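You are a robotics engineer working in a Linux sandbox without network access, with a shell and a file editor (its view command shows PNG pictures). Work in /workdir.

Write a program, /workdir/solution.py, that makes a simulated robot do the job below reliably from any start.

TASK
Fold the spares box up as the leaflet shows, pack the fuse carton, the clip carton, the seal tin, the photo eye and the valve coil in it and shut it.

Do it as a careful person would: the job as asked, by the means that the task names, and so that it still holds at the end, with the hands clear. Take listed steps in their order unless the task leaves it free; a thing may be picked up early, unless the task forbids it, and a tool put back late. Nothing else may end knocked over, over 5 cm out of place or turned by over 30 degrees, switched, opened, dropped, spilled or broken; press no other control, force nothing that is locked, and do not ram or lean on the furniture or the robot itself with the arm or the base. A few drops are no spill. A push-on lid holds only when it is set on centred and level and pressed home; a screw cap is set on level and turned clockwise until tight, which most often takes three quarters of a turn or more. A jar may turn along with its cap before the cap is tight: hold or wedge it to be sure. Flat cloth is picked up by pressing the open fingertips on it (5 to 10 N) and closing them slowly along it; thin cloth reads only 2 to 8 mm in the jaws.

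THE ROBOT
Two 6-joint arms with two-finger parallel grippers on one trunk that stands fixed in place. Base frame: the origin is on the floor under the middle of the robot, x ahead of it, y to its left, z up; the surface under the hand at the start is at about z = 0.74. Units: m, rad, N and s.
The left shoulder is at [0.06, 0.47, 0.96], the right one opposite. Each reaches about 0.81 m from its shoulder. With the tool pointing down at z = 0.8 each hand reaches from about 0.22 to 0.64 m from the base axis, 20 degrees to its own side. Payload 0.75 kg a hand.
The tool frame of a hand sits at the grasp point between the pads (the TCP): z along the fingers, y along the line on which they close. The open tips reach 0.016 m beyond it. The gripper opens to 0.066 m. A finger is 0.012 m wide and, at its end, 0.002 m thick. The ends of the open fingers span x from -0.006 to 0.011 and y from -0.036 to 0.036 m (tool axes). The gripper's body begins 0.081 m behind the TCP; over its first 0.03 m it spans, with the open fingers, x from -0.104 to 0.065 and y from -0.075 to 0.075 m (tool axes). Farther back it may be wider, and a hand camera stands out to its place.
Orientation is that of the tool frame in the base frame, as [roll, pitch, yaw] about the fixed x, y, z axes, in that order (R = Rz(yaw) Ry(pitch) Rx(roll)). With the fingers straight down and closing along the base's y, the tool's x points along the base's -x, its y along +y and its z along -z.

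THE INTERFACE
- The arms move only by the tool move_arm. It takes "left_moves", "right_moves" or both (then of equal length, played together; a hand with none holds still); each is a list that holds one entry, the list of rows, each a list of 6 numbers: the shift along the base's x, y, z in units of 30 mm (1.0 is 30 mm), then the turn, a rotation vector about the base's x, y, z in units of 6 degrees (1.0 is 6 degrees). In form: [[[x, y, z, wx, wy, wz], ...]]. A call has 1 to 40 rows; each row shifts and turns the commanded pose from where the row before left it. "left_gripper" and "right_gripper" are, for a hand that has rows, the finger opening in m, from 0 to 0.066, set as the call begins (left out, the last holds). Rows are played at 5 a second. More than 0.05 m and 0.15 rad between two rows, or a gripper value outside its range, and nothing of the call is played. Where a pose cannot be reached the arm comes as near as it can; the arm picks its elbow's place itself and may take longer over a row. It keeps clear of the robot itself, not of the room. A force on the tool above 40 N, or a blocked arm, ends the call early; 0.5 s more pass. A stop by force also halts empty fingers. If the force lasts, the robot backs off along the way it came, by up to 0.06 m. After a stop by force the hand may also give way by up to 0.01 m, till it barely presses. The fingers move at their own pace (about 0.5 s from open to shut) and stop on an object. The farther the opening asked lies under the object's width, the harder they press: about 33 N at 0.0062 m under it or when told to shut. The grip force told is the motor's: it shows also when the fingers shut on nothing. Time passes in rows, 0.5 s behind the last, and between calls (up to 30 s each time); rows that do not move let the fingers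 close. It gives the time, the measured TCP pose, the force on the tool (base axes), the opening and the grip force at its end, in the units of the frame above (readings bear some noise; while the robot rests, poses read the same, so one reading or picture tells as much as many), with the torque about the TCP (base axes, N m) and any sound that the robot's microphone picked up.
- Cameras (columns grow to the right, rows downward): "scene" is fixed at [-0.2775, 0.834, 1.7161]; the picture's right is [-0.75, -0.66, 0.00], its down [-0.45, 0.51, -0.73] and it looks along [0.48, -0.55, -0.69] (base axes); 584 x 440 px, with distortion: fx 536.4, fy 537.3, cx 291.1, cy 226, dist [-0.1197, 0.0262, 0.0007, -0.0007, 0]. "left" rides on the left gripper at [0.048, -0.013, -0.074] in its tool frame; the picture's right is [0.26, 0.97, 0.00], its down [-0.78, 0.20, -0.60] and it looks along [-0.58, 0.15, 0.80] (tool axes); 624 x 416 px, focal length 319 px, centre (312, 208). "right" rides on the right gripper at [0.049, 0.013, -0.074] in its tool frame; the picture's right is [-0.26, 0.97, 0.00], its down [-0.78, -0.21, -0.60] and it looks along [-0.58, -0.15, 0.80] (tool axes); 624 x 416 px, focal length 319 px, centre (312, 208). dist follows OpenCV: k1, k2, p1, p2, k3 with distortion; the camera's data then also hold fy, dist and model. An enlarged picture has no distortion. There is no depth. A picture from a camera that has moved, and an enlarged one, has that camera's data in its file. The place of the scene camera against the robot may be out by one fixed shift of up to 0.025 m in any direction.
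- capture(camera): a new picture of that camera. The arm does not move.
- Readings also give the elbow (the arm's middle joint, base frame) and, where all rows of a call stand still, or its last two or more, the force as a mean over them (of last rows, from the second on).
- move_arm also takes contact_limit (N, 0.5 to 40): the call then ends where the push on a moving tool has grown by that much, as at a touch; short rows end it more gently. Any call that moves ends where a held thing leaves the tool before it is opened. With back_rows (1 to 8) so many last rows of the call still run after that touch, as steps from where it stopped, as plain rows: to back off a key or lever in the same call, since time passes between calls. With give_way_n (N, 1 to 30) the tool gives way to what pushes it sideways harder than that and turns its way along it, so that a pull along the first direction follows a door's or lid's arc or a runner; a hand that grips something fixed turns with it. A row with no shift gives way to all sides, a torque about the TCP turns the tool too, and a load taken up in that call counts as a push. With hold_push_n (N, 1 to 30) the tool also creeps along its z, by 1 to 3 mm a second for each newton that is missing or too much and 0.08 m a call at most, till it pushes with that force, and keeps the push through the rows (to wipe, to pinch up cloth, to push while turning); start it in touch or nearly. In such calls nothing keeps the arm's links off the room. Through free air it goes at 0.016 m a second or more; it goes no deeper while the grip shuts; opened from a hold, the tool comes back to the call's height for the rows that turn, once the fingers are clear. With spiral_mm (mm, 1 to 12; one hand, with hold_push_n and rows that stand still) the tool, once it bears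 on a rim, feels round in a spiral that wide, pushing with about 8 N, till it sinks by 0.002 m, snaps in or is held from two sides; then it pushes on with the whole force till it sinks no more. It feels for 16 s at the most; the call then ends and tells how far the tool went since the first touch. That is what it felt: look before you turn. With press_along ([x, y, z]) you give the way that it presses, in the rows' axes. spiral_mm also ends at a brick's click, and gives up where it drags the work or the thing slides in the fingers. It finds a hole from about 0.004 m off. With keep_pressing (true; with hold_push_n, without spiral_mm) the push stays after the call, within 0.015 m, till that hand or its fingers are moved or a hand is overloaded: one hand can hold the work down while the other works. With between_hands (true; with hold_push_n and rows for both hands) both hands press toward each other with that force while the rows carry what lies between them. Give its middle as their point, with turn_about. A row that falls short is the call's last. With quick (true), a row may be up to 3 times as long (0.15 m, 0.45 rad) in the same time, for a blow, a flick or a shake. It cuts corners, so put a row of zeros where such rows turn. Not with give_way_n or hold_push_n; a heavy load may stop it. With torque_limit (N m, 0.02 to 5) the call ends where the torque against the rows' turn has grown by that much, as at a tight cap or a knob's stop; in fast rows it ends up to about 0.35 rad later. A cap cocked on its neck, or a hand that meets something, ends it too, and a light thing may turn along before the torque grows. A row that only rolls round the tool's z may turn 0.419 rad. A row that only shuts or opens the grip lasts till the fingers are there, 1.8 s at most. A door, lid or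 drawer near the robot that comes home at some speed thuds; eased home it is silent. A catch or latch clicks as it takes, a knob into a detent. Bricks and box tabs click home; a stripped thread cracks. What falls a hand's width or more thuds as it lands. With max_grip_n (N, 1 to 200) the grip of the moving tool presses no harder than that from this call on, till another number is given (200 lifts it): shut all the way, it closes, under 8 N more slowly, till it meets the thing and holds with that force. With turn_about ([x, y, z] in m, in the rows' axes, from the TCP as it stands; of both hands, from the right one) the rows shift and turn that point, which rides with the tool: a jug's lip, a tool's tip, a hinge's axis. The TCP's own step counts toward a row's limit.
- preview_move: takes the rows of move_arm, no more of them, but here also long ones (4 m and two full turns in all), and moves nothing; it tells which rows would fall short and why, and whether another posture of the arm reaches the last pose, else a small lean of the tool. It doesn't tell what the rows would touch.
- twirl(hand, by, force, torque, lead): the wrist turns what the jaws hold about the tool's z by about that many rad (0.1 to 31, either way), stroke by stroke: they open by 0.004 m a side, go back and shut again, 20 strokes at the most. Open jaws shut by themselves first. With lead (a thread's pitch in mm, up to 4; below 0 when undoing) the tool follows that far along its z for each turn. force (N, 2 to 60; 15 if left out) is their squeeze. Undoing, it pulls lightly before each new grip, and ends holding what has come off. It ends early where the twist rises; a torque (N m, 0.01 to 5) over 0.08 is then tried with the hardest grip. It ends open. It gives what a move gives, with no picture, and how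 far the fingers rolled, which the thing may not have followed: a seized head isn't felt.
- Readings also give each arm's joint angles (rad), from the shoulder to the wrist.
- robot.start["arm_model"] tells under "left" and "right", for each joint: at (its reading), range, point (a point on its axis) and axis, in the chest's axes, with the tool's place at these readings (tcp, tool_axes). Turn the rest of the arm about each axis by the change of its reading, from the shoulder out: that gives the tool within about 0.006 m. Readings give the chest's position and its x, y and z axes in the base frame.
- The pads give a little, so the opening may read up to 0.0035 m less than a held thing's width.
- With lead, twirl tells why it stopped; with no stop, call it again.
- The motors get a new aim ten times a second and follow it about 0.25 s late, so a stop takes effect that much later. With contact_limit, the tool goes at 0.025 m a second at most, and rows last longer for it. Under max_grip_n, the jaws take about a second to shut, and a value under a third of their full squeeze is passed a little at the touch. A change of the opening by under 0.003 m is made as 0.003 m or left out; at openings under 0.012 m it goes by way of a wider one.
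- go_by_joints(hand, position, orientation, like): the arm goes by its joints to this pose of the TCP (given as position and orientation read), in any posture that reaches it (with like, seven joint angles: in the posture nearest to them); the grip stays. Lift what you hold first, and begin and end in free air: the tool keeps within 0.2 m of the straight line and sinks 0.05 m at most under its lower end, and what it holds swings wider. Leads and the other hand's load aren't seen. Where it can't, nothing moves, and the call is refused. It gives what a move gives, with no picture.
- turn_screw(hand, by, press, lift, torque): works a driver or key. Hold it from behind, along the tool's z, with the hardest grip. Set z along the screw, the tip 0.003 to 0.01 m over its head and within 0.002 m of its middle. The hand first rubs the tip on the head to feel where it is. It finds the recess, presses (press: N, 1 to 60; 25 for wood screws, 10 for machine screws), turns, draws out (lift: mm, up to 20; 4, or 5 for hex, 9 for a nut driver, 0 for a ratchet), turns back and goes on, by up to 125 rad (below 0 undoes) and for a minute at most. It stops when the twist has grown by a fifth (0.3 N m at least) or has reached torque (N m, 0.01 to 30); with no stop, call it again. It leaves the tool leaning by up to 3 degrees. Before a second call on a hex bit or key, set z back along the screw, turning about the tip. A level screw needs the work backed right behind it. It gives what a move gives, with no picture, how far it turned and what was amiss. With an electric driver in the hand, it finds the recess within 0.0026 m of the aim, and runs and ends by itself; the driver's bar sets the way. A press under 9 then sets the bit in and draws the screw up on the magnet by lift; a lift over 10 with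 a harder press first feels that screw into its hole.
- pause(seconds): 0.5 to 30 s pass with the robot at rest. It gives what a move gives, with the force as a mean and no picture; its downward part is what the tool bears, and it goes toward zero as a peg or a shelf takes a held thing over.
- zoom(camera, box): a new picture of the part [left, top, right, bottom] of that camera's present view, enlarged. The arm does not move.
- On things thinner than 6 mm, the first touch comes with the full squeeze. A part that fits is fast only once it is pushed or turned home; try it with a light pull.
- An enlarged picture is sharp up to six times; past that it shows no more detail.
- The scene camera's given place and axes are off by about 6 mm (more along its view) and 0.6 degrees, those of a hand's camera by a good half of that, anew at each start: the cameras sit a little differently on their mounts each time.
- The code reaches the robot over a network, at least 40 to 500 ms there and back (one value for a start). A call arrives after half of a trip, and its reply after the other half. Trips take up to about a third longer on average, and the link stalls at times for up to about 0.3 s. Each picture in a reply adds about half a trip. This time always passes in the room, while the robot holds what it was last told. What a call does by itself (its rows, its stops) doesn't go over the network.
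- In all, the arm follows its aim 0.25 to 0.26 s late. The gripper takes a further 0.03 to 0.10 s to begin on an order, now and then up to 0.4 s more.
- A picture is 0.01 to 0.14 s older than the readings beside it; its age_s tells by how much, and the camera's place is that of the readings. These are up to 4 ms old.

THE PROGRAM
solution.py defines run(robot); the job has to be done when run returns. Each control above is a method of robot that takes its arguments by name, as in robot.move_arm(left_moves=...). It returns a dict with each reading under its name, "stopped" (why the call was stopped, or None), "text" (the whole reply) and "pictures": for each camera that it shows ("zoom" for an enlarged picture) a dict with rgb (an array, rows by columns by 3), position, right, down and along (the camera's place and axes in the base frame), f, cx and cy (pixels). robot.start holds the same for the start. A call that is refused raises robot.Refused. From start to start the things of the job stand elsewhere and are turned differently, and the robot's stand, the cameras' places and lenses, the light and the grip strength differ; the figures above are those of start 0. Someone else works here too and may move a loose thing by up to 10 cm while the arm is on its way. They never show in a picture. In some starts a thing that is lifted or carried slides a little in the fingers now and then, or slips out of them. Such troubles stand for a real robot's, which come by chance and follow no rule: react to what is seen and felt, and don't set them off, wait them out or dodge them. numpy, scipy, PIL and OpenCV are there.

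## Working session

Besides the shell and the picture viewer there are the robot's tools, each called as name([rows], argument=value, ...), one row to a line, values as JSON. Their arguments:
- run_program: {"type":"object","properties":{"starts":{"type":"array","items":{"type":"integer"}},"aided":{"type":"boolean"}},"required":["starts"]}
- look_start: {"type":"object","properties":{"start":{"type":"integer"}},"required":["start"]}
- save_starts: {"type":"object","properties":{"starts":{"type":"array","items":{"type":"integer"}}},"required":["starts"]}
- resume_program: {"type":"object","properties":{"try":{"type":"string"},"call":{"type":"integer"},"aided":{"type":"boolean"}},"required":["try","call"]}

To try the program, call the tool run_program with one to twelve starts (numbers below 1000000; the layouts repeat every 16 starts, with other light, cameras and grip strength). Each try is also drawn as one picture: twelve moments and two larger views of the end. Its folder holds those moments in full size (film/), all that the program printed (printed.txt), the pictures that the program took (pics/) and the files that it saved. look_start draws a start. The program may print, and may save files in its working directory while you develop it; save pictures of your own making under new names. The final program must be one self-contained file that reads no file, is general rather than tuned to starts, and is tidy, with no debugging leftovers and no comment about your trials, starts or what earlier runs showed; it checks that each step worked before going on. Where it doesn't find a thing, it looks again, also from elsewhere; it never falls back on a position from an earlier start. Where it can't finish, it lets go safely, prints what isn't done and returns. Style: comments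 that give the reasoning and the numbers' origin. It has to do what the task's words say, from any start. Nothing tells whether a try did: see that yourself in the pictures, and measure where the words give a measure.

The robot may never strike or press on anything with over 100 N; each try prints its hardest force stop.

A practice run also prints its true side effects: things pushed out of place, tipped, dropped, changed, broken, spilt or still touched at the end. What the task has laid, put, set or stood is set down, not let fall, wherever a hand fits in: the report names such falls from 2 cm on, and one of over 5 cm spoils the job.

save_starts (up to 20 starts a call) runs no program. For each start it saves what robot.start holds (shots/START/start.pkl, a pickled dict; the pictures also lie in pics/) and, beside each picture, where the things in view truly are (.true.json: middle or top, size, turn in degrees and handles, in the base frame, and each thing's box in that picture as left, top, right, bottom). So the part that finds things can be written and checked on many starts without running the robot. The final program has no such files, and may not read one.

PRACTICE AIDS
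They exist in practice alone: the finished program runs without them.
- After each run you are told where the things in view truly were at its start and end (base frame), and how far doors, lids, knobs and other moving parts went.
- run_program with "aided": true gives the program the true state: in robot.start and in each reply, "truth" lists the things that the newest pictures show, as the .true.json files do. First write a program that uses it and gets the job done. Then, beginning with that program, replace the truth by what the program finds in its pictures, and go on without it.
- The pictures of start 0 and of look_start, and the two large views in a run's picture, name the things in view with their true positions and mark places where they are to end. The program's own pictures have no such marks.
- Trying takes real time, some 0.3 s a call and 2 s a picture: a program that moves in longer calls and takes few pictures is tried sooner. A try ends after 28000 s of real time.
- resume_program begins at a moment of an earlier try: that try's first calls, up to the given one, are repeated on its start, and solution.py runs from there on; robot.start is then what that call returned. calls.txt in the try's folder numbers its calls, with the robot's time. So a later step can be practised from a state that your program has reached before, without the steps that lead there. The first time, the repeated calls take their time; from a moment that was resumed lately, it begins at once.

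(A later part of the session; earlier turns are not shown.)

```bash
cd /workdir; cat src/a_geometry.py src/b_hand.py
```

```text
"""Fold the spares box as its leaflet shows, pack the five parts and shut it.

Lengths are in millimetres and forces in newtons. Angles are in degrees, but for joint
angles, rotation vectors and yaws, which are in radians. The work frame is the robot's base
frame lifted to the table top. Poses are 4 x 4 matrices.

The plan follows from how the card and the arms behave:
- A crease keeps only about 0.6 of the angle at which it was held for some seconds. So every
  panel is folded well past square and held there, and then stands by itself.
- The box weighs next to nothing, so one hand pins it while the other folds.
- The arms are read some degrees wrong and their joints stick. The flat blank is a target of
  known size, so the hand cameras first use it to calibrate both arms.
- After every step a hand camera measures the box, and a step that fell short is done again.
"""
from collections import namedtuple
from itertools import product

import cv2
import numpy as np
from scipy.ndimage import map_coordinates
from scipy.optimize import least_squares

TABLE_HEIGHT = 740.0
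X, Y, UP = np.eye(3)


class Trouble(Exception):
    """A step could not be carried out as planned."""


# --------------------------------------------------------------------------------- geometry

def vec(*values):
    return np.array(values, float)


def sind(angle):
    return np.sin(np.radians(angle))


def cosd(angle):
    return np.cos(np.radians(angle))


def length(v):
    return np.linalg.norm(v, axis=-1)


def unit(v):
    return np.asarray(v, float) / length(v)[..., None]


def cross(a, b):
    return vec(a[1] * b[2] - a[2] * b[1], a[2] * b[0] - a[0] * b[2], a[0] * b[1] - a[1] * b[0])


def wrapped(angle):
    return (angle + np.pi) % (2 * np.pi) - np.pi


def angle_about(axis, a, b):
    """The turn about the axis that brings a in line with b."""
    return np.arctan2(axis @ cross(a, b), a @ b - (a @ axis) * (b @ axis))


def rotation(v):
    return cv2.Rodrigues(np.asarray(v, float))[0]


def rotation_vector(R):
    return cv2.Rodrigues(np.ascontiguousarray(R))[0].ravel()


def pose(R=np.eye(3), p=0):
    T = np.eye(4)
    T[:3, :3], T[:3, 3] = R, p
    return T


def turn_about(point, v):
    R = rotation(v)
    return pose(R, point - R @ point)


def inverse(T):
    return pose(T[:3, :3].T, -T[:3, :3].T @ T[:3, 3])


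def apply(T, points):
    return np.asarray(points) @ T[:3, :3].T + T[:3, 3]


def nudge(v):
    """The pose for a shift and a rotation vector; twist() is its inverse."""
    return pose(rotation(v[3:]), v[:3])


def twist(T):
    return np.r_[T[:3, 3], rotation_vector(T[:3, :3])]


def difference(A, B):
    """Shift and rotation vector that lead from A to B, in the work frame's axes."""
    return np.r_[B[:3, 3] - A[:3, 3], rotation_vector(B[:3, :3] @ A[:3, :3].T)]


def shifted(T, shift):
    return pose(T[:3, :3], T[:3, 3] + shift)


def lifted(T, height):
    return shifted(T, height * UP)


def backed(T, distance):
    return shifted(T, -distance * T[:3, 2])


def on_table(x, y, yaw):
    return pose(rotation(yaw * UP), (x, y, 0))


def ray(angle):
    """A direction in the y-z plane, turned from y toward z."""
    return vec(0, cosd(angle), sind(angle))


def jacobian(f, x, steps):
    base = f(x)
    return np.stack([(f(x + d) - base) / d.sum() for d in np.diag(steps)], axis=-1)
# ------------------------------------------------------------------------------ hand's shape
# In tool axes, from the data sheet's outline and from what the hand cameras show of the hands.

OPEN = 66.0
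TIP = vec(3, 0, 16)  # middle of the fingers' end, which is 10 mm broad
BODY = [((-30, -75, -111), (30, 75, -76)),  # finger rail
        ((30, -32, -105), (65, 32, -66)),  # camera
        ((-110, -28, -140), (-30, 28, -90)),  # bracket opposite the camera
        ((-35, -38, -225), (35, 38, -100))]  # motor
BODY_POINTS = np.array([p for low, high in BODY for p in product(*np.linspace(low, high, 4).T)])
ROBOT_FRONT = 175.0  # the robot's platform ends at this x


def finger_bounds(back):
    """A finger's section so far behind its end: x from, x to, pad, outer face."""
    return (np.maximum(-28, -2 - 0.42 * back), np.minimum(28, 8 + 0.33 * back),
            0.105 * back, np.minimum(26, 1.5 + 0.51 * back))


def hand_points(T, width):
    back = np.linspace(0, 91, 8)
    x0, x1, pad, outer = finger_bounds(back)
    fingers = [np.c_[x, side * (width / 2 + y), TIP[2] - back]
               for x in (x0, x1) for y in (pad, outer) for side in (1, -1)]
    return apply(T, np.vstack([BODY_POINTS, *fingers]))


def clearance(T, width, points):
    """How far the points stay from a hand at T (below zero: inside it)."""
    p = apply(inverse(T), points)
    x, y, back = p[:, 0], abs(p[:, 1]) - width / 2, TIP[2] - p[:, 2]
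    x0, x1, pad, outer = finger_bounds(np.maximum(back, 0))
    gaps = [0.9 * np.max([x0 - x, x - x1, pad - y, y - outer, -back, back - 94], axis=0)]
    gaps += [np.maximum(low - p, p - high).max(axis=1) for low, high in BODY]
    return np.min(gaps, initial=99)


def tool_axes(z, camera):
    """Tool axes with the fingers along z and the camera on the given side."""
    z = unit(z)
    x = unit(camera - (camera @ z) * z)
    return np.stack([x, cross(z, x), z], axis=1)


def low_corner(R):
    """The part of the fingers' end that meets a level surface first."""
    return TIP + 5 * np.clip(-8 * R[2, 0], -1, 1) * X


def tip_at(point, R):
    return pose(R, point - R @ low_corner(R))
```

```bash
cd /workdir; cat src/c_arm.py src/d_box.py; cat build.py
```

```text
# -------------------------------------------------------------------------------------- arms

JOINTS = [0, 1, 3, 4, 5, 6]  # the third of the seven readings belongs to no joint
# Each joint rests this far (rad) short of its command, held by friction, and gives way to a
# load like a spring (N mm / rad). Both as measured on these arms, from shoulder to wrist.
SLACK = vec(0.0028, 0.0125, 0.0075, 0.004, 0.0055, 0.003)
STIFFNESS = 1000 * vec(62, 285, 240, 90, 125, 10)
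REACH = 585.0  # shoulder to wrist; at 606 mm the elbow is straight and steers no more


class Arm:
    """One arm: its kinematics, its calibration and the state of its commands."""

    def __init__(self, start, name):
        self.name = name
        self.side = 1 if name == 'left' else -1
        model = start['arm_model'][name]
        chest = (1000 * start['chest position'][2] - TABLE_HEIGHT) * UP
        self.home = np.array(model['at'])[JOINTS]
        self.limits = np.array(model['range'])[JOINTS]
        self.points = 1000 * np.array(model['point'])[JOINTS] + chest
        self.axes = unit(np.array(model['axis'])[JOINTS])
        x, _, z = np.array(model['tool_axes'])
        self.home_tool = pose(tool_axes(z, x), 1000 * np.array(model['tcp']) + chest)
        self.shoulder = self.points[1]
        self.read(start)

        tcp = 1000 * np.array(start[name + '_position']) - TABLE_HEIGHT * UP
        roll, pitch, yaw = start[name + '_orientation']
        axes = rotation(yaw * UP) @ rotation(pitch * Y) @ rotation(roll * X)
        lens = start['pictures'][name]
        camera = pose(tool_axes(lens['along'], np.array(lens['right'])),
                      1000 * np.array(lens['position']) - TABLE_HEIGHT * UP)
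        self.mount = inverse(pose(axes, tcp)) @ camera
        self.calibrate(np.zeros(18))

        # The robot starts with the order to point straight down.
        self.command = pose(tool_axes(-UP, -X), tcp)
        self.sent = self.solve(self.command)
        if self.sent is None or abs(self.sent - self.q).max() > 0.1:
            self.command, self.sent = self.chain(self.q)[-1], self.q
        self.aim = self.q  # the readings that the last move was to end at
        self.bias = self.sent - self.q  # sag, learnt as the arm moves
        self.way = np.zeros(6)  # the way each joint went last
        self.load = np.zeros(6)  # the part of the command that makes a push
        self.touch = TIP  # where on the tool that push acts

    def read(self, reply):
        self.q = np.array(reply[self.name + '_joint angles'])[JOINTS]
        self.width = 1000 * reply[self.name + '_gripper_width']
        self.force = np.array(reply[self.name + '_force'])

    def calibrate(self, errors):
        """Errors: six joint offsets, then the twists of the arm's stand and of its camera."""
        self.errors = errors
        self.stand = shifted(turn_about(self.shoulder, errors[9:12]), errors[6:9])
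        self.eye = self.mount @ nudge(errors[12:])

    def chain(self, q):
        """What the joints do to each link, and last the tool's pose as the robot reckons it."""
        links = [np.eye(4)]
        for point, axis, turn in zip(self.points, self.axes, q - self.home):
            links.append(links[-1] @ turn_about(point, axis * turn))
        return links[:6] + [links[6] @ self.home_tool]

    def tool(self, q=None):
        return self.stand @ self.chain((self.q if q is None else q) + self.errors[:6])[-1]

    def aimed(self):
        return self.tool(self.aim)

    def camera(self, q=None):
        return self.tool(q) @ self.eye

    def levers(self, q, point):
        """How a point of the tool moves with each joint."""
        *links, tool = self.chain(q)
        point = apply(tool, point)
        return np.array([cross(link[:3, :3] @ axis, point - apply(link, on_axis))
                         for link, axis, on_axis in zip(links, self.axes, self.points)])

    def span(self, T):
        """Distance from shoulder to wrist; the wrist lies 200 mm behind the TCP."""
        return length(backed(T, 200)[:3, 3] - self.stand[:3, 3] - self.stand[:3, :3] @ self.shoulder)

    def solve(self, T):
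        """Joint readings for the pose, with the elbow up and the wrist bent down; or None."""
        move = inverse(self.stand) @ T @ inverse(self.home_tool)
        a, (_, shoulder, elbow, _, wrist, _) = self.axes, self.points
        goal = apply(move, wrist) - shoulder
        upper, fore = elbow - shoulder, wrist - elbow
        cosine = (goal @ goal - upper @ upper - fore @ fore) / (2 * length(upper) * length(fore))
        if abs(cosine) > 0.999:
            return None
        q = np.zeros(6)
        q[0] = angle_about(a[0], upper + fore, goal)
        bent = angle_about(a[2], upper, fore)
        q[2] = np.sign(bent) * np.arccos(cosine) - bent
        R = rotation(a[0] * q[0])
        q[1] = angle_about(a[1], upper + rotation(a[2] * q[2]) @ fore, R.T @ goal)
        # The last three axes meet in the wrist and make up the rest of the turn.
        rest = (R @ rotation(a[1] * q[1]) @ rotation(a[2] * q[2])).T @ move[:3, :3]
        bent = angle_about(a[4], a[3], a[5])
        q[4] = np.sign(bent) * np.arccos(np.clip(a[3] @ rest @ a[5], -1, 1)) - bent
        R = rotation(a[4] * q[4])
        q[3] = angle_about(a[3], R @ a[5], rest @ a[5])
        q[5] = angle_about(a[5], a[4], (rotation(a[3] * q[3]) @ R).T @ rest @ a[4])
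        q = wrapped(q + self.home - self.errors[:6])
        return q if (q > self.limits[:, 0]).all() and (q < self.limits[:, 1]).all() else None

    def ease(self, T):
        """The smallest margin of a pose, in millimetres or degrees; it should be above zero.

        A wrist that is nearly straight or far rolled may flip over between two rows.
        """
        q = self.solve(T)
        if q is None:
            return -99
        roll, bend, spin = np.degrees(abs(q[3:]))
        return min(REACH - self.span(T), bend - 14, (85 - roll) / 2, (165 - spin) / 2)

    def follow(self, poses):
        path = [self.solve(T) for T in poses]
        if any(q is None for q in path):
            raise Trouble(f'the {self.name} arm cannot reach that far')
        if len(path) > 1 and abs(np.diff(path, axis=0)).max() > np.pi:
            raise Trouble(f'the {self.name} wrist cannot turn that far')
        return path

    def line(self, T, pace=15, start=None):
        """A straight path to T, with at most pace mm and 0.1 rad to a row."""
        A = self.aimed() if start is None else start
        d = difference(A, T)
        rows = int(max(length(d[:3]) / pace, length(d[3:]) / 0.1)) + 1
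        return self.follow([pose(rotation(t * d[3:]) @ A[:3, :3], A[:3, 3] + t * d[:3])
                            for t in np.arange(1, rows + 1) / rows])

    def carry(self, q, point):
        """The first three joints alone bring the TCP to the point, so the wrist cannot flip."""
        q = q.copy()
        for _ in range(6):
            J = self.levers(q, np.zeros(3))[:3]
            q[:3] += np.linalg.solve(J @ J.T + 100 * np.eye(3), J @ (point - self.tool(q)[:3, 3]))
        return q

    def commands(self, path, forces, take_up):
        """Tool poses to order so that the joints really pass the path and push as asked.

        Every joint that is to move is ordered past its goal by its slack. With take_up an
        extra first row only takes up that slack, so that all joints set off together.
        """
        free = self.sent - self.load
        at = self.aim if self.load.any() else self.q
        orders = []
        for k, q in enumerate(path):
            moves = abs(q - at) > 0.0011  # one step of the readings
            self.way = np.where(moves, np.sign(q - at), self.way)
            lead = self.bias + self.way * SLACK
            if take_up and k == 0:
                orders.append(np.where(moves, at + lead, free) + self.load)
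            at, free = np.where(moves, q, at), np.where(moves, q + lead, free)
            self.load = self.levers(q, self.touch) @ forces[min(k, len(forces) - 1)] / STIFFNESS
            orders.append(free + self.load)
        self.sent, self.aim = orders[-1], path[-1]
        return [self.chain(q)[-1] for q in orders]

    def learn_sag(self, before):
        """A joint that has moved sits at the edge of its slack; any other lies within it."""
        lag = self.sent - self.q
        moved = (self.q - before) * self.way > 0.001
        self.bias = np.where(moved, self.bias + 0.7 * (lag - self.way * SLACK - self.bias),
                             np.clip(self.bias, lag - SLACK, lag + SLACK))

    def forget_command(self):
        self.aim = self.sent = self.q
        self.way, self.load = np.zeros(6), np.zeros(6)


class Rig:
    """Both arms, and every call to the robot."""

    def __init__(self, robot):
        self.robot = robot
        self.left, self.right = self.arms = [Arm(robot.start, n) for n in ('left', 'right')]
        self.clicks = 0

    def note(self, reply):
        for arm in self.arms:
            arm.read(reply)
        self.clicks += str(reply.get('heard', '')).count('click')
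        return reply

    def send(self, poses, grip, options):
        """Order the poses, cut into rows under the limits of 50 mm and 0.15 rad.

        Returns why the robot stopped, or None.
        """
        rows = {arm: [] for arm in poses}
        for goals in zip(*poses.values()):
            steps = [difference(arm.command, T) for arm, T in zip(poses, goals)]
            parts = int(max(max(length(d[:3]) / 48, length(d[3:]) / 0.145) for d in steps)) + 1
            for arm, T, d in zip(poses, goals, steps):
                rows[arm] += [(np.r_[d[:3] / 30, np.degrees(d[3:]) / 6] / parts).tolist()] * parts
                arm.command = T
        widths = {arm.name + '_gripper': float(np.clip(w / 1000, 0, 0.066)) for arm, w in grip.items()}
        for k in range(0, max(map(len, rows.values())), 40):
            moves = {arm.name + '_moves': [rows[arm][k:k + 40]] for arm in rows}
            stopped = self.note(self.robot.move_arm(**moves, **widths, **options))['stopped']
            if stopped:
                # After a stop the robot takes the measured poses of both arms as their orders.
                for arm in self.arms:
                    arm.command = arm.chain(arm.q)[-1]
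                return stopped
        return None

    def play(self, paths, grip=None, push=None, take_up=True, learn=True, **options):
        """Move arms along joint paths, one entry to a row.

        grip: openings to set. push: a force for the hand to exert, or one for each row.
        A stop by force is Trouble, unless the hands were told to push.
        """
        rows = max(map(len, paths.values()))
        paths = {arm: list(path) + [path[-1]] * (rows - len(path)) for arm, path in paths.items()}
        before = {arm: arm.q for arm in paths}
        idle = {arm: [arm.command] * 2 for arm in self.arms if arm not in paths}
        orders = {arm: arm.commands(path, np.atleast_2d((push or {}).get(arm, np.zeros(3))), take_up)
                  for arm, path in paths.items()}
        stopped = self.send(orders, grip or {}, options)
        if not stopped:
            for arm in paths:
                if learn and not arm.load.any():
                    arm.learn_sag(before[arm])
            return
        for arm in paths:
            arm.forget_command()
        if idle and self.send(idle, {}, {}):  # a hand that pins the box has to press again
            for arm in idle:
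                arm.forget_command()
        if 'left the tool' in stopped:  # card that slides out of the fingers is no obstacle
            k = np.argmin(sum(abs(np.array(path) - arm.q).sum(axis=1) for arm, path in paths.items()))
            self.play({arm: path[k:] for arm, path in paths.items()}, grip, None, False, learn, **options)
        elif not push:
            raise Trouble('a hand met something')

    def go(self, arm, T, pace=15, width=None, within=None, **options):
        self.play({arm: arm.line(T, pace)}, None if width is None else {arm: width}, **options)
        if within:
            self.settle(arm, within)

    def settle(self, arm, within, tries=3):
        for _ in range(tries):
            if length(difference(arm.tool(), arm.aimed())[:3]) > within:
                self.play({arm: [arm.aim]}, take_up=False)

    def squeeze(self, arm, width, force, **options):
        self.play({arm: [arm.aim]}, {arm: width}, take_up=False, max_grip_n=force, **options)

    def swing(self, goals, grip=None):
        """Straight in the joints, through free air."""
        rows = int(max(abs(q - arm.aim).max() for arm, q in goals.items()) / 0.12) + 2
        t = np.arange(1, rows + 1)[:, None] / rows
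        t = (t + t * t * (3 - 2 * t)) / 2  # gentle at both ends
        self.play({arm: arm.aim + t * (q - arm.aim) for arm, q in goals.items()}, grip, take_up=False)

    def pause(self, seconds):
        self.note(self.robot.pause(seconds=seconds))

    def photograph(self, arm):
        self.pause(0.5)  # the arm follows late, and a picture is older than its readings
        return self.robot.capture(camera=arm.name)['pictures'][arm.name]
# ----------------------------------------------------------------------------------- the box
# Measured on pictures of the flat blank. The box's frame has its origin under the middle of
# the base, y toward the lid and x away from the robot. Hinges lie in the middle of the card.

CARD = 3.0
SIDE_X, END_Y, EAR_Y = 96.4, 81.6, 78.2  # hinges of the sides, the end walls and the ears
TOP_Y, INNER_Y, EDGE_Y = 134.7, 141.5, 192.8  # the front wall's two further hinges, its edge
LID_Y, FLAP_Y, WING_X = 134.5, 287.6, 92.0
SIDE_HEIGHT, WING_DEPTH, FLAP_DEPTH = 53.6, 45.0, 44.4
NEAR, FAR = -1, 1
FRONT, BACK = -1, 1

Panel = namedtuple('Panel', 'parent hinge axis outline')


def side(u):
    return 'near side' if u == NEAR else 'far side'


def ear(u, v):
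    return side(u).replace('side', 'front ear' if v == FRONT else 'back ear')


def wing(u):
    return side(u).replace('side', 'wing')


def blank_panels():
    def whole(*half):
        return [*half, *[(-x, y) for x, y in half[::-1]]]

    panels = {
        'base': (None, (0, 0), X, whole((SIDE_X, -END_Y), (SIDE_X, END_Y))),
        'front wall': ('base', (0, -END_Y), -X, whole((98, -TOP_Y), (98, -END_Y))),
        'wall top': ('front wall', (0, -TOP_Y), -X, whole((94.2, -INNER_Y), (94.2, -TOP_Y))),
        'inner wall': ('wall top', (0, -INNER_Y), -X, whole((91.3, -EDGE_Y), (94.2, -INNER_Y))),
        'back wall': ('base', (0, END_Y), X, whole((96.6, END_Y), (96.6, LID_Y))),
        'lid': ('back wall', (0, LID_Y), X, whole((WING_X, LID_Y), (WING_X, FLAP_Y))),
        'flap': ('lid', (0, FLAP_Y), X, whole((87, FLAP_Y), (75.6, FLAP_Y + FLAP_DEPTH))),
    }
    for u in (NEAR, FAR):
        panels[side(u)] = ('base', (u * SIDE_X, 0), -u * Y, vec(u, 1) * [
            (SIDE_X, -EAR_Y), (150, -EAR_Y), (150, EAR_Y), (SIDE_X, EAR_Y)])
        for v in (FRONT, BACK):
            panels[ear(u, v)] = (side(u), (0, v * EAR_Y), v * X, vec(u, v) * [
                (99.5, EAR_Y), (148, EAR_Y), (148, 118), (138, 138.2), (99.5, 138.2)])
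        panels[wing(u)] = ('lid', (u * WING_X, 0), -u * Y, vec(u, 1) * [
            (WING_X, 139), (110, 147), (125, 165), (137, 189.7), (137, 263), (WING_X, 279.5)])
        panels[side(u).replace('side', 'tab')] = ('inner wall', (0, 0), X, vec(u, -1) * [
            (36, EDGE_Y), (37.5, 195.8), (69.5, 195.8), (71, EDGE_Y)])
    return {name: Panel(parent, vec(*hinge, CARD / 2), axis, np.array(outline, float))
            for name, (parent, hinge, axis, outline) in panels.items()}


PANELS = blank_panels()
HINGES = [name for name in PANELS if name != 'base' and 'tab' not in name]


def rims(outline):
    """Start, end and outward normal of each edge of a convex outline."""
    for a, b in zip(outline, np.roll(outline, -1, axis=0)):
        normal = unit(vec(b[1] - a[1], a[0] - b[0]))
        yield a, b, normal * np.sign(normal @ (a - outline.mean(axis=0)))


def panel_points(outline):
    """Points all over a panel, for keeping the hands clear of it."""
    grid = np.array(list(product(*map(np.arange, outline.min(axis=0), outline.max(axis=0), (9, 9)))))
    for a, _, normal in rims(outline):
        grid = grid[(grid - a) @ normal <= 0]
    points = np.vstack([grid] + [np.linspace(a, b, int(length(b - a) / 5) + 2) for a, b, _ in rims(outline)])
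    return np.c_[points, np.full(len(points), CARD / 2)]


POINTS = {name: panel_points(panel.outline) for name, panel in PANELS.items()}


class Box:
    """Where the box lies (x, y, yaw) and how far its creases are folded."""

    def __init__(self, place, angles=None):
        self.place = np.array(place, float)
        self.angles = dict.fromkeys(HINGES, 0.0) | (angles or {})
        # 1 with the lid to the robot's left. The blank is symmetric, so the other case is
        # the same job in a mirror.
        self.hand = 1 if np.cos(self.place[2]) > 0 else -1

    def changed(self, angles=None, place=None):
        box = Box(self.place if place is None else place, self.angles | (angles or {}))
        box.hand = self.hand
        return box

    def frame(self):
        return on_table(*self.place) @ np.diag([self.hand, 1, 1, 1])

    def point(self, p):
        return apply(self.frame(), p)

    def along(self, v):
        return self.frame()[:3, :3] @ v

    def frames(self):
        frames = {'base': self.frame()}
        for name, panel in list(PANELS.items())[1:]:
            fold = np.radians(self.angles.get(name, 0)) * panel.axis
            frames[name] = frames[panel.parent] @ turn_about(panel.hinge, fold)
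        return frames

    def cloud(self):
        return np.vstack([apply(T, POINTS[name]) for name, T in self.frames().items()])


def on_lid(back, lid, r, depth=0):
    """The point r from the lid's hinge and depth to its inside, with these two creases folded."""
    return (vec(0, END_Y, CARD / 2) + (LID_Y - END_Y) * ray(back)
            + r * ray(back + lid) + depth * ray(back + lid + 90))


def on_inner_wall(front, roll, r, share):
    """A point on the inner wall's outside; the wall top takes that share of the whole roll."""
    point = (vec(0, END_Y, CARD / 2) + (TOP_Y - END_Y) * ray(front)
             + (INNER_Y - TOP_Y) * ray(front + min(90, share * roll))
             + r * ray(front + roll) - CARD / 2 * ray(front + roll + 90))
    return point * (1, -1, 1)
"""python build.py        -> solution.py (final, self-contained)
   python build.py dev    -> kit.py only (imported by the practice harness)"""
import glob,sys
text='\n\n'.join(open(f).read().rstrip('\n')+'\n' for f in sorted(glob.glob('/workdir/src/*.py')))
open('/workdir/kit.py','w').write(text)
if len(sys.argv)==1: open('/workdir/solution.py','w').write(text)
```

```bash
cd /workdir; cat lib/job.py
```

```text
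from lib.calib import *
from lib.coll import *
UP=np.array([0,0,1.]); OPEN=0.066
def V(*v): return np.array(v,float)
def sind(a): return np.sin(np.radians(a))
def cosd(a): return np.cos(np.radians(a))
def ray(t): return V(0,cosd(t),sind(t))
def lifted(T,h): return pose(T[:3,:3],T[:3,3]+[0,0,h])
def shifted(T,d): return pose(T[:3,:3],T[:3,3]+d)
def backed(T,d): return pose(T[:3,:3],T[:3,3]-d*T[:3,2])
def lowest(R): return TIP+[0.005*np.clip(-R[2,0]*8,-1,1),0,0]
def posture(a,T):
    """wrist's distance from the shoulder, its bend and the forearm's roll (degrees)"""
    d=T[:3,3]-0.2*T[:3,2]-a.chain.pt[1]; r=np.linalg.norm(d); u=d/r; n=unit(UP-u*u[2])
    k=min(1,(r*r+0.3**2-0.306**2)/(0.6*r)); f=u*k-n*np.sqrt(1-k*k); down=-n*k-u*np.sqrt(1-k*k); z=T[:3,2]
    return r,np.degrees(np.arccos(f@z)),np.degrees(np.arctan2(np.cross(down,f)@z,down@z))
def ease(a,T):
    r,bend,roll=posture(a,T); return min((0.585-r)*1000,bend-14,(85-abs(roll))/2)
def gap(T,w,X): return min(g.min(initial=99) for g in hand_gaps(T,w,X).values())
class Job:
    def __init__(s,rig,b):
        s.rig=rig; s.b=np.array(b); s.ang={n:0.0 for n in HINGES}; s.m=1 if np.cos(b[2])>0 else -1
        s.lidarm,s.frontarm=(rig.L,rig.R)[::s.m]; s.holding={}
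    @property
    def B(s): return box_pose(*s.b)
    def other(s,a): return s.rig.L if a is s.rig.R else s.rig.R
    def own(s,a): return V(0,1 if a is s.lidarm else -1,0)
    def lr(s,n,u): return n+('L' if u*s.m<0 else 'R')
    def vec(s,v): return s.B[:3,:3]@(np.array(v,float)*[s.m,1,1])
    def pt(s,p): return s.B[:3,3]+s.vec(p)/1000
    def local(s,P): return apply(inv(s.B),P)*[s.m,1,1]*1000
    def hand(s,tip,z,c,w=0.0,cam=None):
        """tool pose with one fingertip at tip (mm); the other finger lies w along c"""
        c=unit(s.vec(c)); z=s.vec(z); z=unit(z-(z@c)*c); x=np.cross(c,z)
        sg=1 if x@(s.vec(cam) if cam is not None else -z*[1,1,0])>0 else -1
        R=np.stack([sg*x,sg*c,z],1)
        return pose(R,s.pt(tip)+c*w/2-R@lowest(R))
    def leaning(s,a,tip,z,c,w,cam,along,least=0,reach=0.565):
        """the same, leant toward `along` about the closing line as far as the arm's reach asks"""
        f=lambda l:s.hand(tip,unit(z)*cosd(l)-along*sind(l),c,w,cam)
        ls=np.arange(least,46,5); r=np.array([posture(a,f(l))[0] for l in ls])
        return f(np.interp(-reach,-r,ls))
    def tips(s,a):
        T=a.fk(); return [s.local(apply(T,TIP+[0.005*np.clip(-T[2,0]*8,-1,1),sg*a.width/2,0])).round(1) for sg in (1,-1)]
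    def cloud(s,ang=None,skip=()):
        F=panel_frames({**s.ang,**(ang or {})}); return np.vstack([apply(s.B@F[n],X) for n,X in FILL.items() if n not in skip])
    def way_out(s,a,q,high,back):
        """joint path from q up to the height high and then toward the arm's own side; the wrist's joints stay as they are"""
        p=a.fk(q)[:3,3]; rise=max(0,high-p[2]); n=int(rise/0.025)+1; side=V(0,a.side*back*np.clip((0.25-a.side*p[1])/0.15,0,1),0); path=[]
        for d in [UP*rise*((k+1)/n)**1.4 for k in range(n)]+[UP*rise+side*t for t in (0.5,1)]:
            q=a.carry(q,p+d); path.append(q)
        return path
    def leave(s,a,high=0.86,back=0.08):
        s.holding.pop(a,None); return s.way_out(a,a.aim,high,back)
    def enter(s,a,T,high=0.86,back=0.08):
        q=a.solve(T)
        if q is None: raise Fail('%s arm cannot reach %s'%(a.name,T[:3,3].round(3)))
        return s.way_out(a,q,high,back)[::-1]+[q]
    def travel(s,a,T,w=None,high=0.86):
        """to T by way of a height that clears the box, and from the arm's own side"""
        up=s.leave(a,high); down=s.enter(a,T,high); k=int(np.abs(down[0]-up[-1]).max()/0.14)+1
        path=[up[-1]+(down[0]-up[-1])*(i+1)/k for i in range(k)]+down[1:]
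        if w is not None and abs(w-a.width)>0.003: s.rig.play({a:up},takeup=False)
        else: path=up+path
        return s.rig.play({a:path},None if w is None else {a:w},takeup=False)
    def park(s,a): s.travel(a,a.fk(park_q(a)))
    def clear(s,a):
        if a.fk(a.aim)[2,3]<0.855: s.rig.play({a:s.leave(a,back=0.12)},takeup=False)
    def holder_pose(s,a,spots,others,panel='base',sweeps=()):
        """where and how a hand best presses a panel down while the other hand goes through the poses `others`"""
        X=np.vstack([hand_points(T,w) for T,w in others]+[s.cloud(g,[panel]) for g in [{},*sweeps]]); X=X[X[:,2]>TABLE+0.008]; best=(-99,None)
        for p in spots:
            P=s.pt([*p,3]); az=np.arctan2(*(P-a.chain.pt[1])[1::-1]); near=X[np.linalg.norm(X-P,axis=1)<0.3][::2]
            for tilt in (8,16,24,32,40,48):
                for da in (0,-0.5,0.5):
                    h=V(np.cos(az+da),np.sin(az+da),0); z=h*sind(tilt)-UP*cosd(tilt)
                    for roll in (0,-1,1,-2,2):
                        R=tool(z,np.cross(UP,h))@rotv([0,0,roll]); T=pose(R,P-R@lowest(R)); e=ease(a,T)-abs(roll)*0.5
                        if e>best[0]:
                            H=hand_points(T,0); e=min(e,(H[:256,2].min()-TABLE)*1000,gap(T,0,near)-5)
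                            if e>best[0] and (q:=a.solve(T)) is not None and abs(q[5])<2.7: best=(e,T)
        print('  holder margin %.0f'%best[0],s.local(apply(best[1],TIP)).round(),np.round(posture(a,best[1]),2))
        return best[1]
    def hold(s,a,T,force=18):
        s.travel(a,lifted(T,0.012),0.0); s.rig.settle([a],0.003); a.touch=TIP
        s.rig.play({a:s.rig.line(a,lifted(T,0.001),0.005)+[a.ik(lifted(T,0.001))]},push={a:[[0,0,0],[0,0,-force/2],[0,0,-force]]}); s.holding[a]=T; s.rep('.hold',a)
    def slide(s,a,x,y):
        """the holding hand takes the box along"""
        T=a.fk(a.aim); d=V(x-s.b[0],y-s.b[1],0); F=V(0,0,-12)+4*unit(d); T0=a.fk()
        s.rig.play({a:s.rig.line(a,shifted(T,d),0.012)},push={a:F}); s.rig.play({a:[a.aim]},push={a:V(0,0,-12)}); s.b[:2]+=(a.fk()-T0)[:2,3]; s.rep('slid',a)
    def press_pose(s,a,P):
        """shut fingertips at P, the hand leaning toward its shoulder as far as the reach asks"""
        h=unit((P-a.chain.pt[1])*[1,1,0])
        def f(tilt):
            R=tool(h*sind(tilt)-UP*cosd(tilt),np.cross(UP,h)); return pose(R,P-R@lowest(R))
        tilts=np.arange(5,61,5); return f(np.interp(-0.53,[-posture(a,f(t))[0] for t in tilts],tilts))
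    def square(s,x,y,spots):
        """both hands press the blank and turn it square to the robot"""
        rig=s.rig; b0=s.b.copy(); b1=V(x,y*s.m,np.pi*np.round(b0[2]/np.pi)); arms=(s.frontarm,s.lidarm)
        def at(t,h):
            s.b=b0+(b1-b0)*t; out={a:s.press_pose(a,s.pt([*p,h])) for a,p in zip(arms,spots)}; s.b=b0.copy(); return out
        for a in arms: s.hold(a,at(0,3)[a],10)
        n=int(max(np.linalg.norm(at(1,3)[a][:3,3]-at(0,3)[a][:3,3]) for a in arms)/0.008)+2; steps=[at((k+1)/n,4) for k in range(n)]
        rig.play({a:rig.track(a,[T[a] for T in steps]) for a in arms},push={a:-11*UP+3*unit(steps[-1][a][:3,3]-steps[0][a][:3,3]) for a in arms})
        s.b=b1; rig.play({a:s.leave(a) for a in arms},takeup=False); s.see(); s.rep('square',a)
    def place(s,p,x,y,a=None,spots=((0,0),)):
        """bring the box's point p to (x, y); y counts toward the lid"""
        d=V(x,y*s.m)-s.pt([*p,0])[:2]
        if np.abs(d).max()<0.008: return
        if s.holding and (h:=next(iter(s.holding))).ik(shifted(h.fk(h.aim),[*d,0])) is None: s.clear(h)
        if not s.holding:
            s.clear(s.other(a)); s.hold(a,s.holder_pose(a,spots,[(s.other(a).fk(),OPEN)]))
        s.slide(next(iter(s.holding)),*(s.b[:2]+d)); s.see()
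    def pinch_pose(s,a,inner,out,along,phi,w,cam=None):
        o=V(*out,0); d=V(*along,0)
        return s.leaning(a,inner,o*sind(phi)-UP*cosd(phi),o*cosd(phi)+UP*sind(phi),w,d if cam is None else cam,d)
    def pinch(s,a,edge,out,along,length,gap=5,turn=36,cam=None,press=22,squeeze=10,push=4,tilt=-0.2):
        """lift the flat panel whose free edge passes through edge"""
        rig=s.rig; o=V(*out,0); e=V(*edge,0); w=min(OPEN,(length+13)/1000)
        T=lambda phi,inner,w:s.pinch_pose(a,inner,out,along,phi,w,cam)
        flat=-np.degrees(0.003/w)+tilt; P=e+o*(gap-w*1000)+UP*3.5; F=lambda press:{a:-press*UP-push*s.vec(o)}
        if np.linalg.norm(s.local(a.fk()[:3,3])-P)>60: s.travel(a,T(flat,P+UP*8,w),w)
        else: rig.go({a:T(flat,P+UP*8,w)},grip={a:w})
        rig.settle([a],0.001); a.touch=TIP
        rig.play({a:rig.line(a,T(flat,P,w),0.004)+[a.ik(T(flat,P,w))]},push={a:np.outer([0,0.35,0.7,1],-5*UP)})
        P=P-o*(gap+2); rig.play({a:rig.line(a,T(flat,P,w),0.004)},push=F(5)); s.rep('.meet',a)
        rig.play({a:[a.aim]*2},push={a:[F(0.6*press)[a],F(press)[a]]},takeup=False)
        rig.play({a:[a.aim]},{a:w-0.02},push=F(press),takeup=False,max_grip_n=squeeze); s.rep('.grip',a)
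        g=a.width; P=P+o*(w-g)*500; inset=g*1000+2-length; a.touch=apply(inv(T(flat,P,g)),s.pt(P)); log=[]; steps=int(turn/4.5)
        for th in np.linspace(0,turn,steps+1)[1:]:
            x,z=inset+length*cosd(th),length*sind(th); phi=flat+np.degrees(np.arctan2(z,x)); goal=T(phi,P,np.hypot(x,z)/1000-0.002)
            rig.play({a:rig.track(a,[goal])},push=F(press+6),max_grip_n=squeeze+min(4,th/4)); log.append(round(a.width*1000))
            press-=max(0,rig.last.get(a.name+'_force',[0]*3)[2]-27)
            if a.width<g-0.012: break
            if len(log) in (steps//2,steps-2,steps): rig.pause(2.5)
        caught=len(log)>steps-3
        s.rep('turn %s'%log,a)
        rig.play({a:rig.track(a,[lifted(goal,h) for h in (0.001,0.003)])},learn=False,takeup=False)
        rig.play({a:rig.track(a,[T(p*phi,P+UP*h,w) for p,h in ((1,6),(1,8),(0.7,10),(0.4,12),(0,14))])},{a:w},max_grip_n=200); s.rep('.open',a)
        return caught
    def sweep_pose(s,a,hinge,out,along,length,th,off=0,tilt=8,cam=None):
        o=V(*out,0); d=V(*along,0); r=o*cosd(th)+UP*sind(th); n=UP*cosd(th)-o*sind(th); e=V(*hinge,1.5)+r*length-1.5*n
        tip=e+12*(-o*sind(tilt+6)-UP*cosd(tilt+6) if th<90-tilt-6 else -r); tip[2]=max(tip[2],2.5)
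        return s.leaning(a,tip+o*off,-o*sind(tilt)-UP*cosd(tilt),-o*cosd(tilt)+UP*sind(tilt),OPEN,d if cam is None else cam,d,5)
    def fold(s,a,name,hinge,out,along,length,end,rest,spots,panel='base',force=4,wait=6,cam=None,tilt=8):
        """pinch a flat panel up and fold it over to the angle end"""
        rig=s.rig; o=V(*out,0); b=s.other(a); edge=V(*hinge)+V(*out)*length; span=min(OPEN,(length+12)/1000)
        T=lambda th,off=0:s.sweep_pose(a,hinge,out,along,length,th,off,tilt,cam)
        poses=[T(t) for t in np.linspace(15,end,4)]+[s.pinch_pose(a,V(*hinge,3)-12*o,out,along,29,span,cam)]
        s.hold(b,s.holder_pose(b,spots,[(p,OPEN) for p in poses],panel,[{name:end},{name:90}]))
        for press,squeeze,rock in ((22,10,0),(24,12,-0.6),(24,12,0.6),(24,14,0)):
            if s.ang[name]<5: s.see({name:12*s.pinch(a,edge,out,along,length,cam=cam,press=press,squeeze=squeeze,tilt=rock)})
        if s.ang[name]<5: raise Fail('no lift')
        f=lambda th:s.vec(force*(UP*cosd(th)-o*sind(th))-4*o*max(0,1-th/60))
        for _ in range(3):
            start=s.ang[name]
            if np.linalg.norm(a.fk()[:3,3]-T(start)[:3,3])>0.06: s.travel(a,T(start,6),OPEN)
            rig.go({a:T(start,4)},grip={a:OPEN},tol=0.002); s.rep('.under',a)
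            ths=np.linspace(start,end,int((end-start)/7)+2); a.touch=apply(inv(T(90)),s.pt(V(*hinge,length-12)))
            rig.play({a:rig.track(a,[T(t) for t in ths])},push={a:[f(t) for t in ths]}); s.rep('over',a)
            rig.pause(wait)
            rig.play({a:rig.track(a,[T(t) for t in np.linspace(end,end*0.45,7)])},learn=False); s.rep('eased',a); s.see({name:end*0.57})
            if s.ang[name]>rest: return
            end+=min(6,(rest+3-s.ang[name])/0.6)
    def side(s,u):
        s.place((150*u,-55),0.25 if u<0 else 0.51,-0.09,s.lidarm,[(0,50)]); s.clear(s.lidarm)
        s.fold(s.frontarm,s.lr('side',u),(96.4*u,-55),(u,0),(0,-1),53.6,151,84,[(x*u,y) for x in (-10,15,40) for y in (45,62)]); s.clear(s.frontarm)
    def grasp(s,p,z,x):
        """tool pose with the shut fingertips at p, pointing along z, the camera toward x"""
        z=unit(s.vec(z)); x=s.vec(x); x=unit(x-(x@z)*z); R=np.stack([x,np.cross(z,x),z],1)
        return pose(R,s.pt(p)-R@TIP)
    def ear_pose(s,u,v,flip,th,side,height=28,rho=46):
        o=V(u,0,0); up=o*cosd(side)+UP*sind(side); r=V(0,v,0)*cosd(th)+(UP*cosd(side)-o*sind(side))*sind(th)
        return s.grasp(V(96.4*u,78.2*v,1.5)+up*height+r*rho,-up,r*flip)
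    def ears(s,v,to=152):
        rig=s.rig; a=s.lidarm if v>0 else s.frontarm; b=s.other(a)
        s.place((0,78*v),0.36,0.13*v,b,[(0,-40*v)]); s.clear(a)
        flip={u:min((1,-1),key=lambda f:abs(a.solve(s.ear_pose(u,v,f,to/2,89))[5])) for u in (-1,1)}
        s.hold(b,s.holder_pose(b,[(x,y*v) for x in (-25,0,25) for y in (-65,-45,-25)],[(s.ear_pose(u,v,flip[u],t,82),0.03) for u in (-1,1) for t in (0,50,100,to)]))
        for u in (-1,1):
            n=s.lr('bear' if v>0 else 'fear',u); side=s.ang[s.lr('side',u)]; a0=max(0,s.ang[n]); T=lambda *p:s.ear_pose(u,v,flip[u],*p)
            s.travel(a,T(a0,side,62),0.04); rig.go({a:T(a0,side)},tol=0.002)
            rig.play({a:[a.aim]},{a:0.0},takeup=False,max_grip_n=15); s.rep('.ear',a)
            rig.play({a:rig.track(a,[T(t,np.interp(t,[a0,a0+20],[side,89])) for t in np.linspace(a0,to,22)])}); rig.settle([a],0.002,2); s.rep('round',a)
            rig.pause(7)
            rig.play({a:rig.track(a,[T(t,89) for t in np.linspace(to,to*0.6,9)])}); s.rep('.back',a)
            rig.play({a:[a.aim]+rig.line(a,T(to*0.6,89,62))},{a:0.02},max_grip_n=200); s.rep('off',a); s.see({n:to*0.59})
    def front(s):
        rig=s.rig; a=s.frontarm; b=s.lidarm; o=V(0,-1,0); d=V(-1,0,0); H=V(0,-81.6,1.5); ray=lambda t:o*cosd(t)+UP*sind(t)
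        s.place((0,0),0.37,-0.02,b,[(0,40)]); s.clear(a)
        def raise_pose(al,be,off=0):
            top=H+53.1*ray(al); e=top+56.5*ray(al+be); th=al+be
            tip=e-1.5*ray(th+90)-12*(ray(104) if th<76 else ray(th)); tip[2]=max(tip[2],2.5)
            return s.leaning(a,tip+o*off,-ray(82),-ray(-8),OPEN,d,d)
        def roll_pose(y,z,tau,w): return s.leaning(a,H+V(0,y,z-1.5),-ray(90-tau),ray(180-tau),w/1000,d,d)
        roll=[(-2,42,60,52),(-2,42,40,48),(-2,42,20,44),(-2,40,0,41),(-2,30,0,36),(-2,22,0,28),(-2,18,0,20),(-2,16,0,12)]
        s.hold(b,s.holder_pose(b,[(x,y) for x in (-15,0,15) for y in (20,35,50)],[(raise_pose(90,30),OPEN)]+[(roll_pose(*p),p[3]/1000) for p in roll[2:5]]+[(s.pinch_pose(a,V(0,-129,3),(0,-1),(-1,0),42,OPEN),OPEN)]))
        for press,squeeze,tilt in ((22,10,0),(24,12,-0.6),(24,12,0.6),(24,14,0)):
            if s.ang['top']+s.ang['inner']+2*s.ang['front']<5: s.see({'top':8*s.pinch(a,(0,-192.8),(0,-1),(-1,0),55,turn=50,press=press,squeeze=squeeze,tilt=tilt)})
        s.ck('pinched')
    def wing(s,u):
        s.place((137*u,248),0.26 if u<0 else 0.51,0.15,s.frontarm,[(0,0)]); s.clear(s.frontarm)
        s.fold(s.lidarm,s.lr('wing',u),(92*u,248),(u,0),(0,1),45,160,87,[(x*u,y) for x in (-15,5,25) for y in (165,178)],'lid',cam=V(0,u,0)); s.clear(s.lidarm)
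    def flap(s):
        s.place((0,288),0.36,0.20,s.frontarm,[(0,0)]); s.clear(s.frontarm)
        s.fold(s.lidarm,'flap',(0,287.6),(0,1),(-1,0),44.4,128,70,[(x,y) for x in (-45,-20,0,20,45) for y in (160,172)],'lid',tilt=25); s.clear(s.lidarm)
    def on_lid(s,be,ga,r,depth=0): return V(0,81.6,1.5)+52.9*ray(be)+r*ray(be+ga)+depth*ray(be+ga+90)
    def side_grip(s,z): return s.grasp((-96.4,-25,z),(0,1,-1.1),(0,1,1))
    def lift_lid(s):
        rig=s.rig; a=s.lidarm; b=s.frontarm
        s.clear(b); s.place((0,0),0.395,-0.0,b,[(0,0)]); s.clear(b)
        s.travel(b,s.side_grip(70),0.04); rig.go({b:s.side_grip(36)},tol=0.002); rig.play({b:[b.aim]},{b:0.0},takeup=False,max_grip_n=25); b.touch=TIP
        rig.play({b:[b.aim]*2},push={b:-10*UP}); s.rep('side held',b)
        def F(be,ga,r=0):
            d=ray(np.interp(be+ga,[0,60],[70,115])); return s.grasp(s.on_lid(be,ga,85,22)+r*d+V(-84,0,0),-d,(0,1,0))
        s.travel(a,F(0,0,38),0.035); rig.go({a:F(0,0)},tol=0.002); rig.play({a:[a.aim]},{a:0.0},takeup=False,max_grip_n=15); s.rep('wing held',a)
        a.touch=TIP; ts=np.linspace(0,54,16); rig.play({a:rig.track(a,[F(t,min(t/3,8)) for t in ts])},push={a:[s.vec(3*ray(t+40)) for t in ts]}); s.rep('lifted',a); rig.pause(4)
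        rig.play({a:rig.track(a,[F(t,(t-30)/3) for t in np.linspace(54,30,7)])}); s.rep('down',a)
        rig.play({a:[a.aim]+rig.line(a,F(30,0,48))},{a:0.03},max_grip_n=200); s.see({'back':24,'lid':5}); s.rep('off',a)
    def lid_pose(s,be,ga,r,tilt,w=0,off=0):
        th=be+ga; tip=s.on_lid(be,ga,154.6,-2.5)-(154.6-r)*ray(max(th,117-tilt))+off*ray(0)
        return s.hand(tip,-ray(90-tilt),ray(-tilt),w/1000,(-1,0,0))
```

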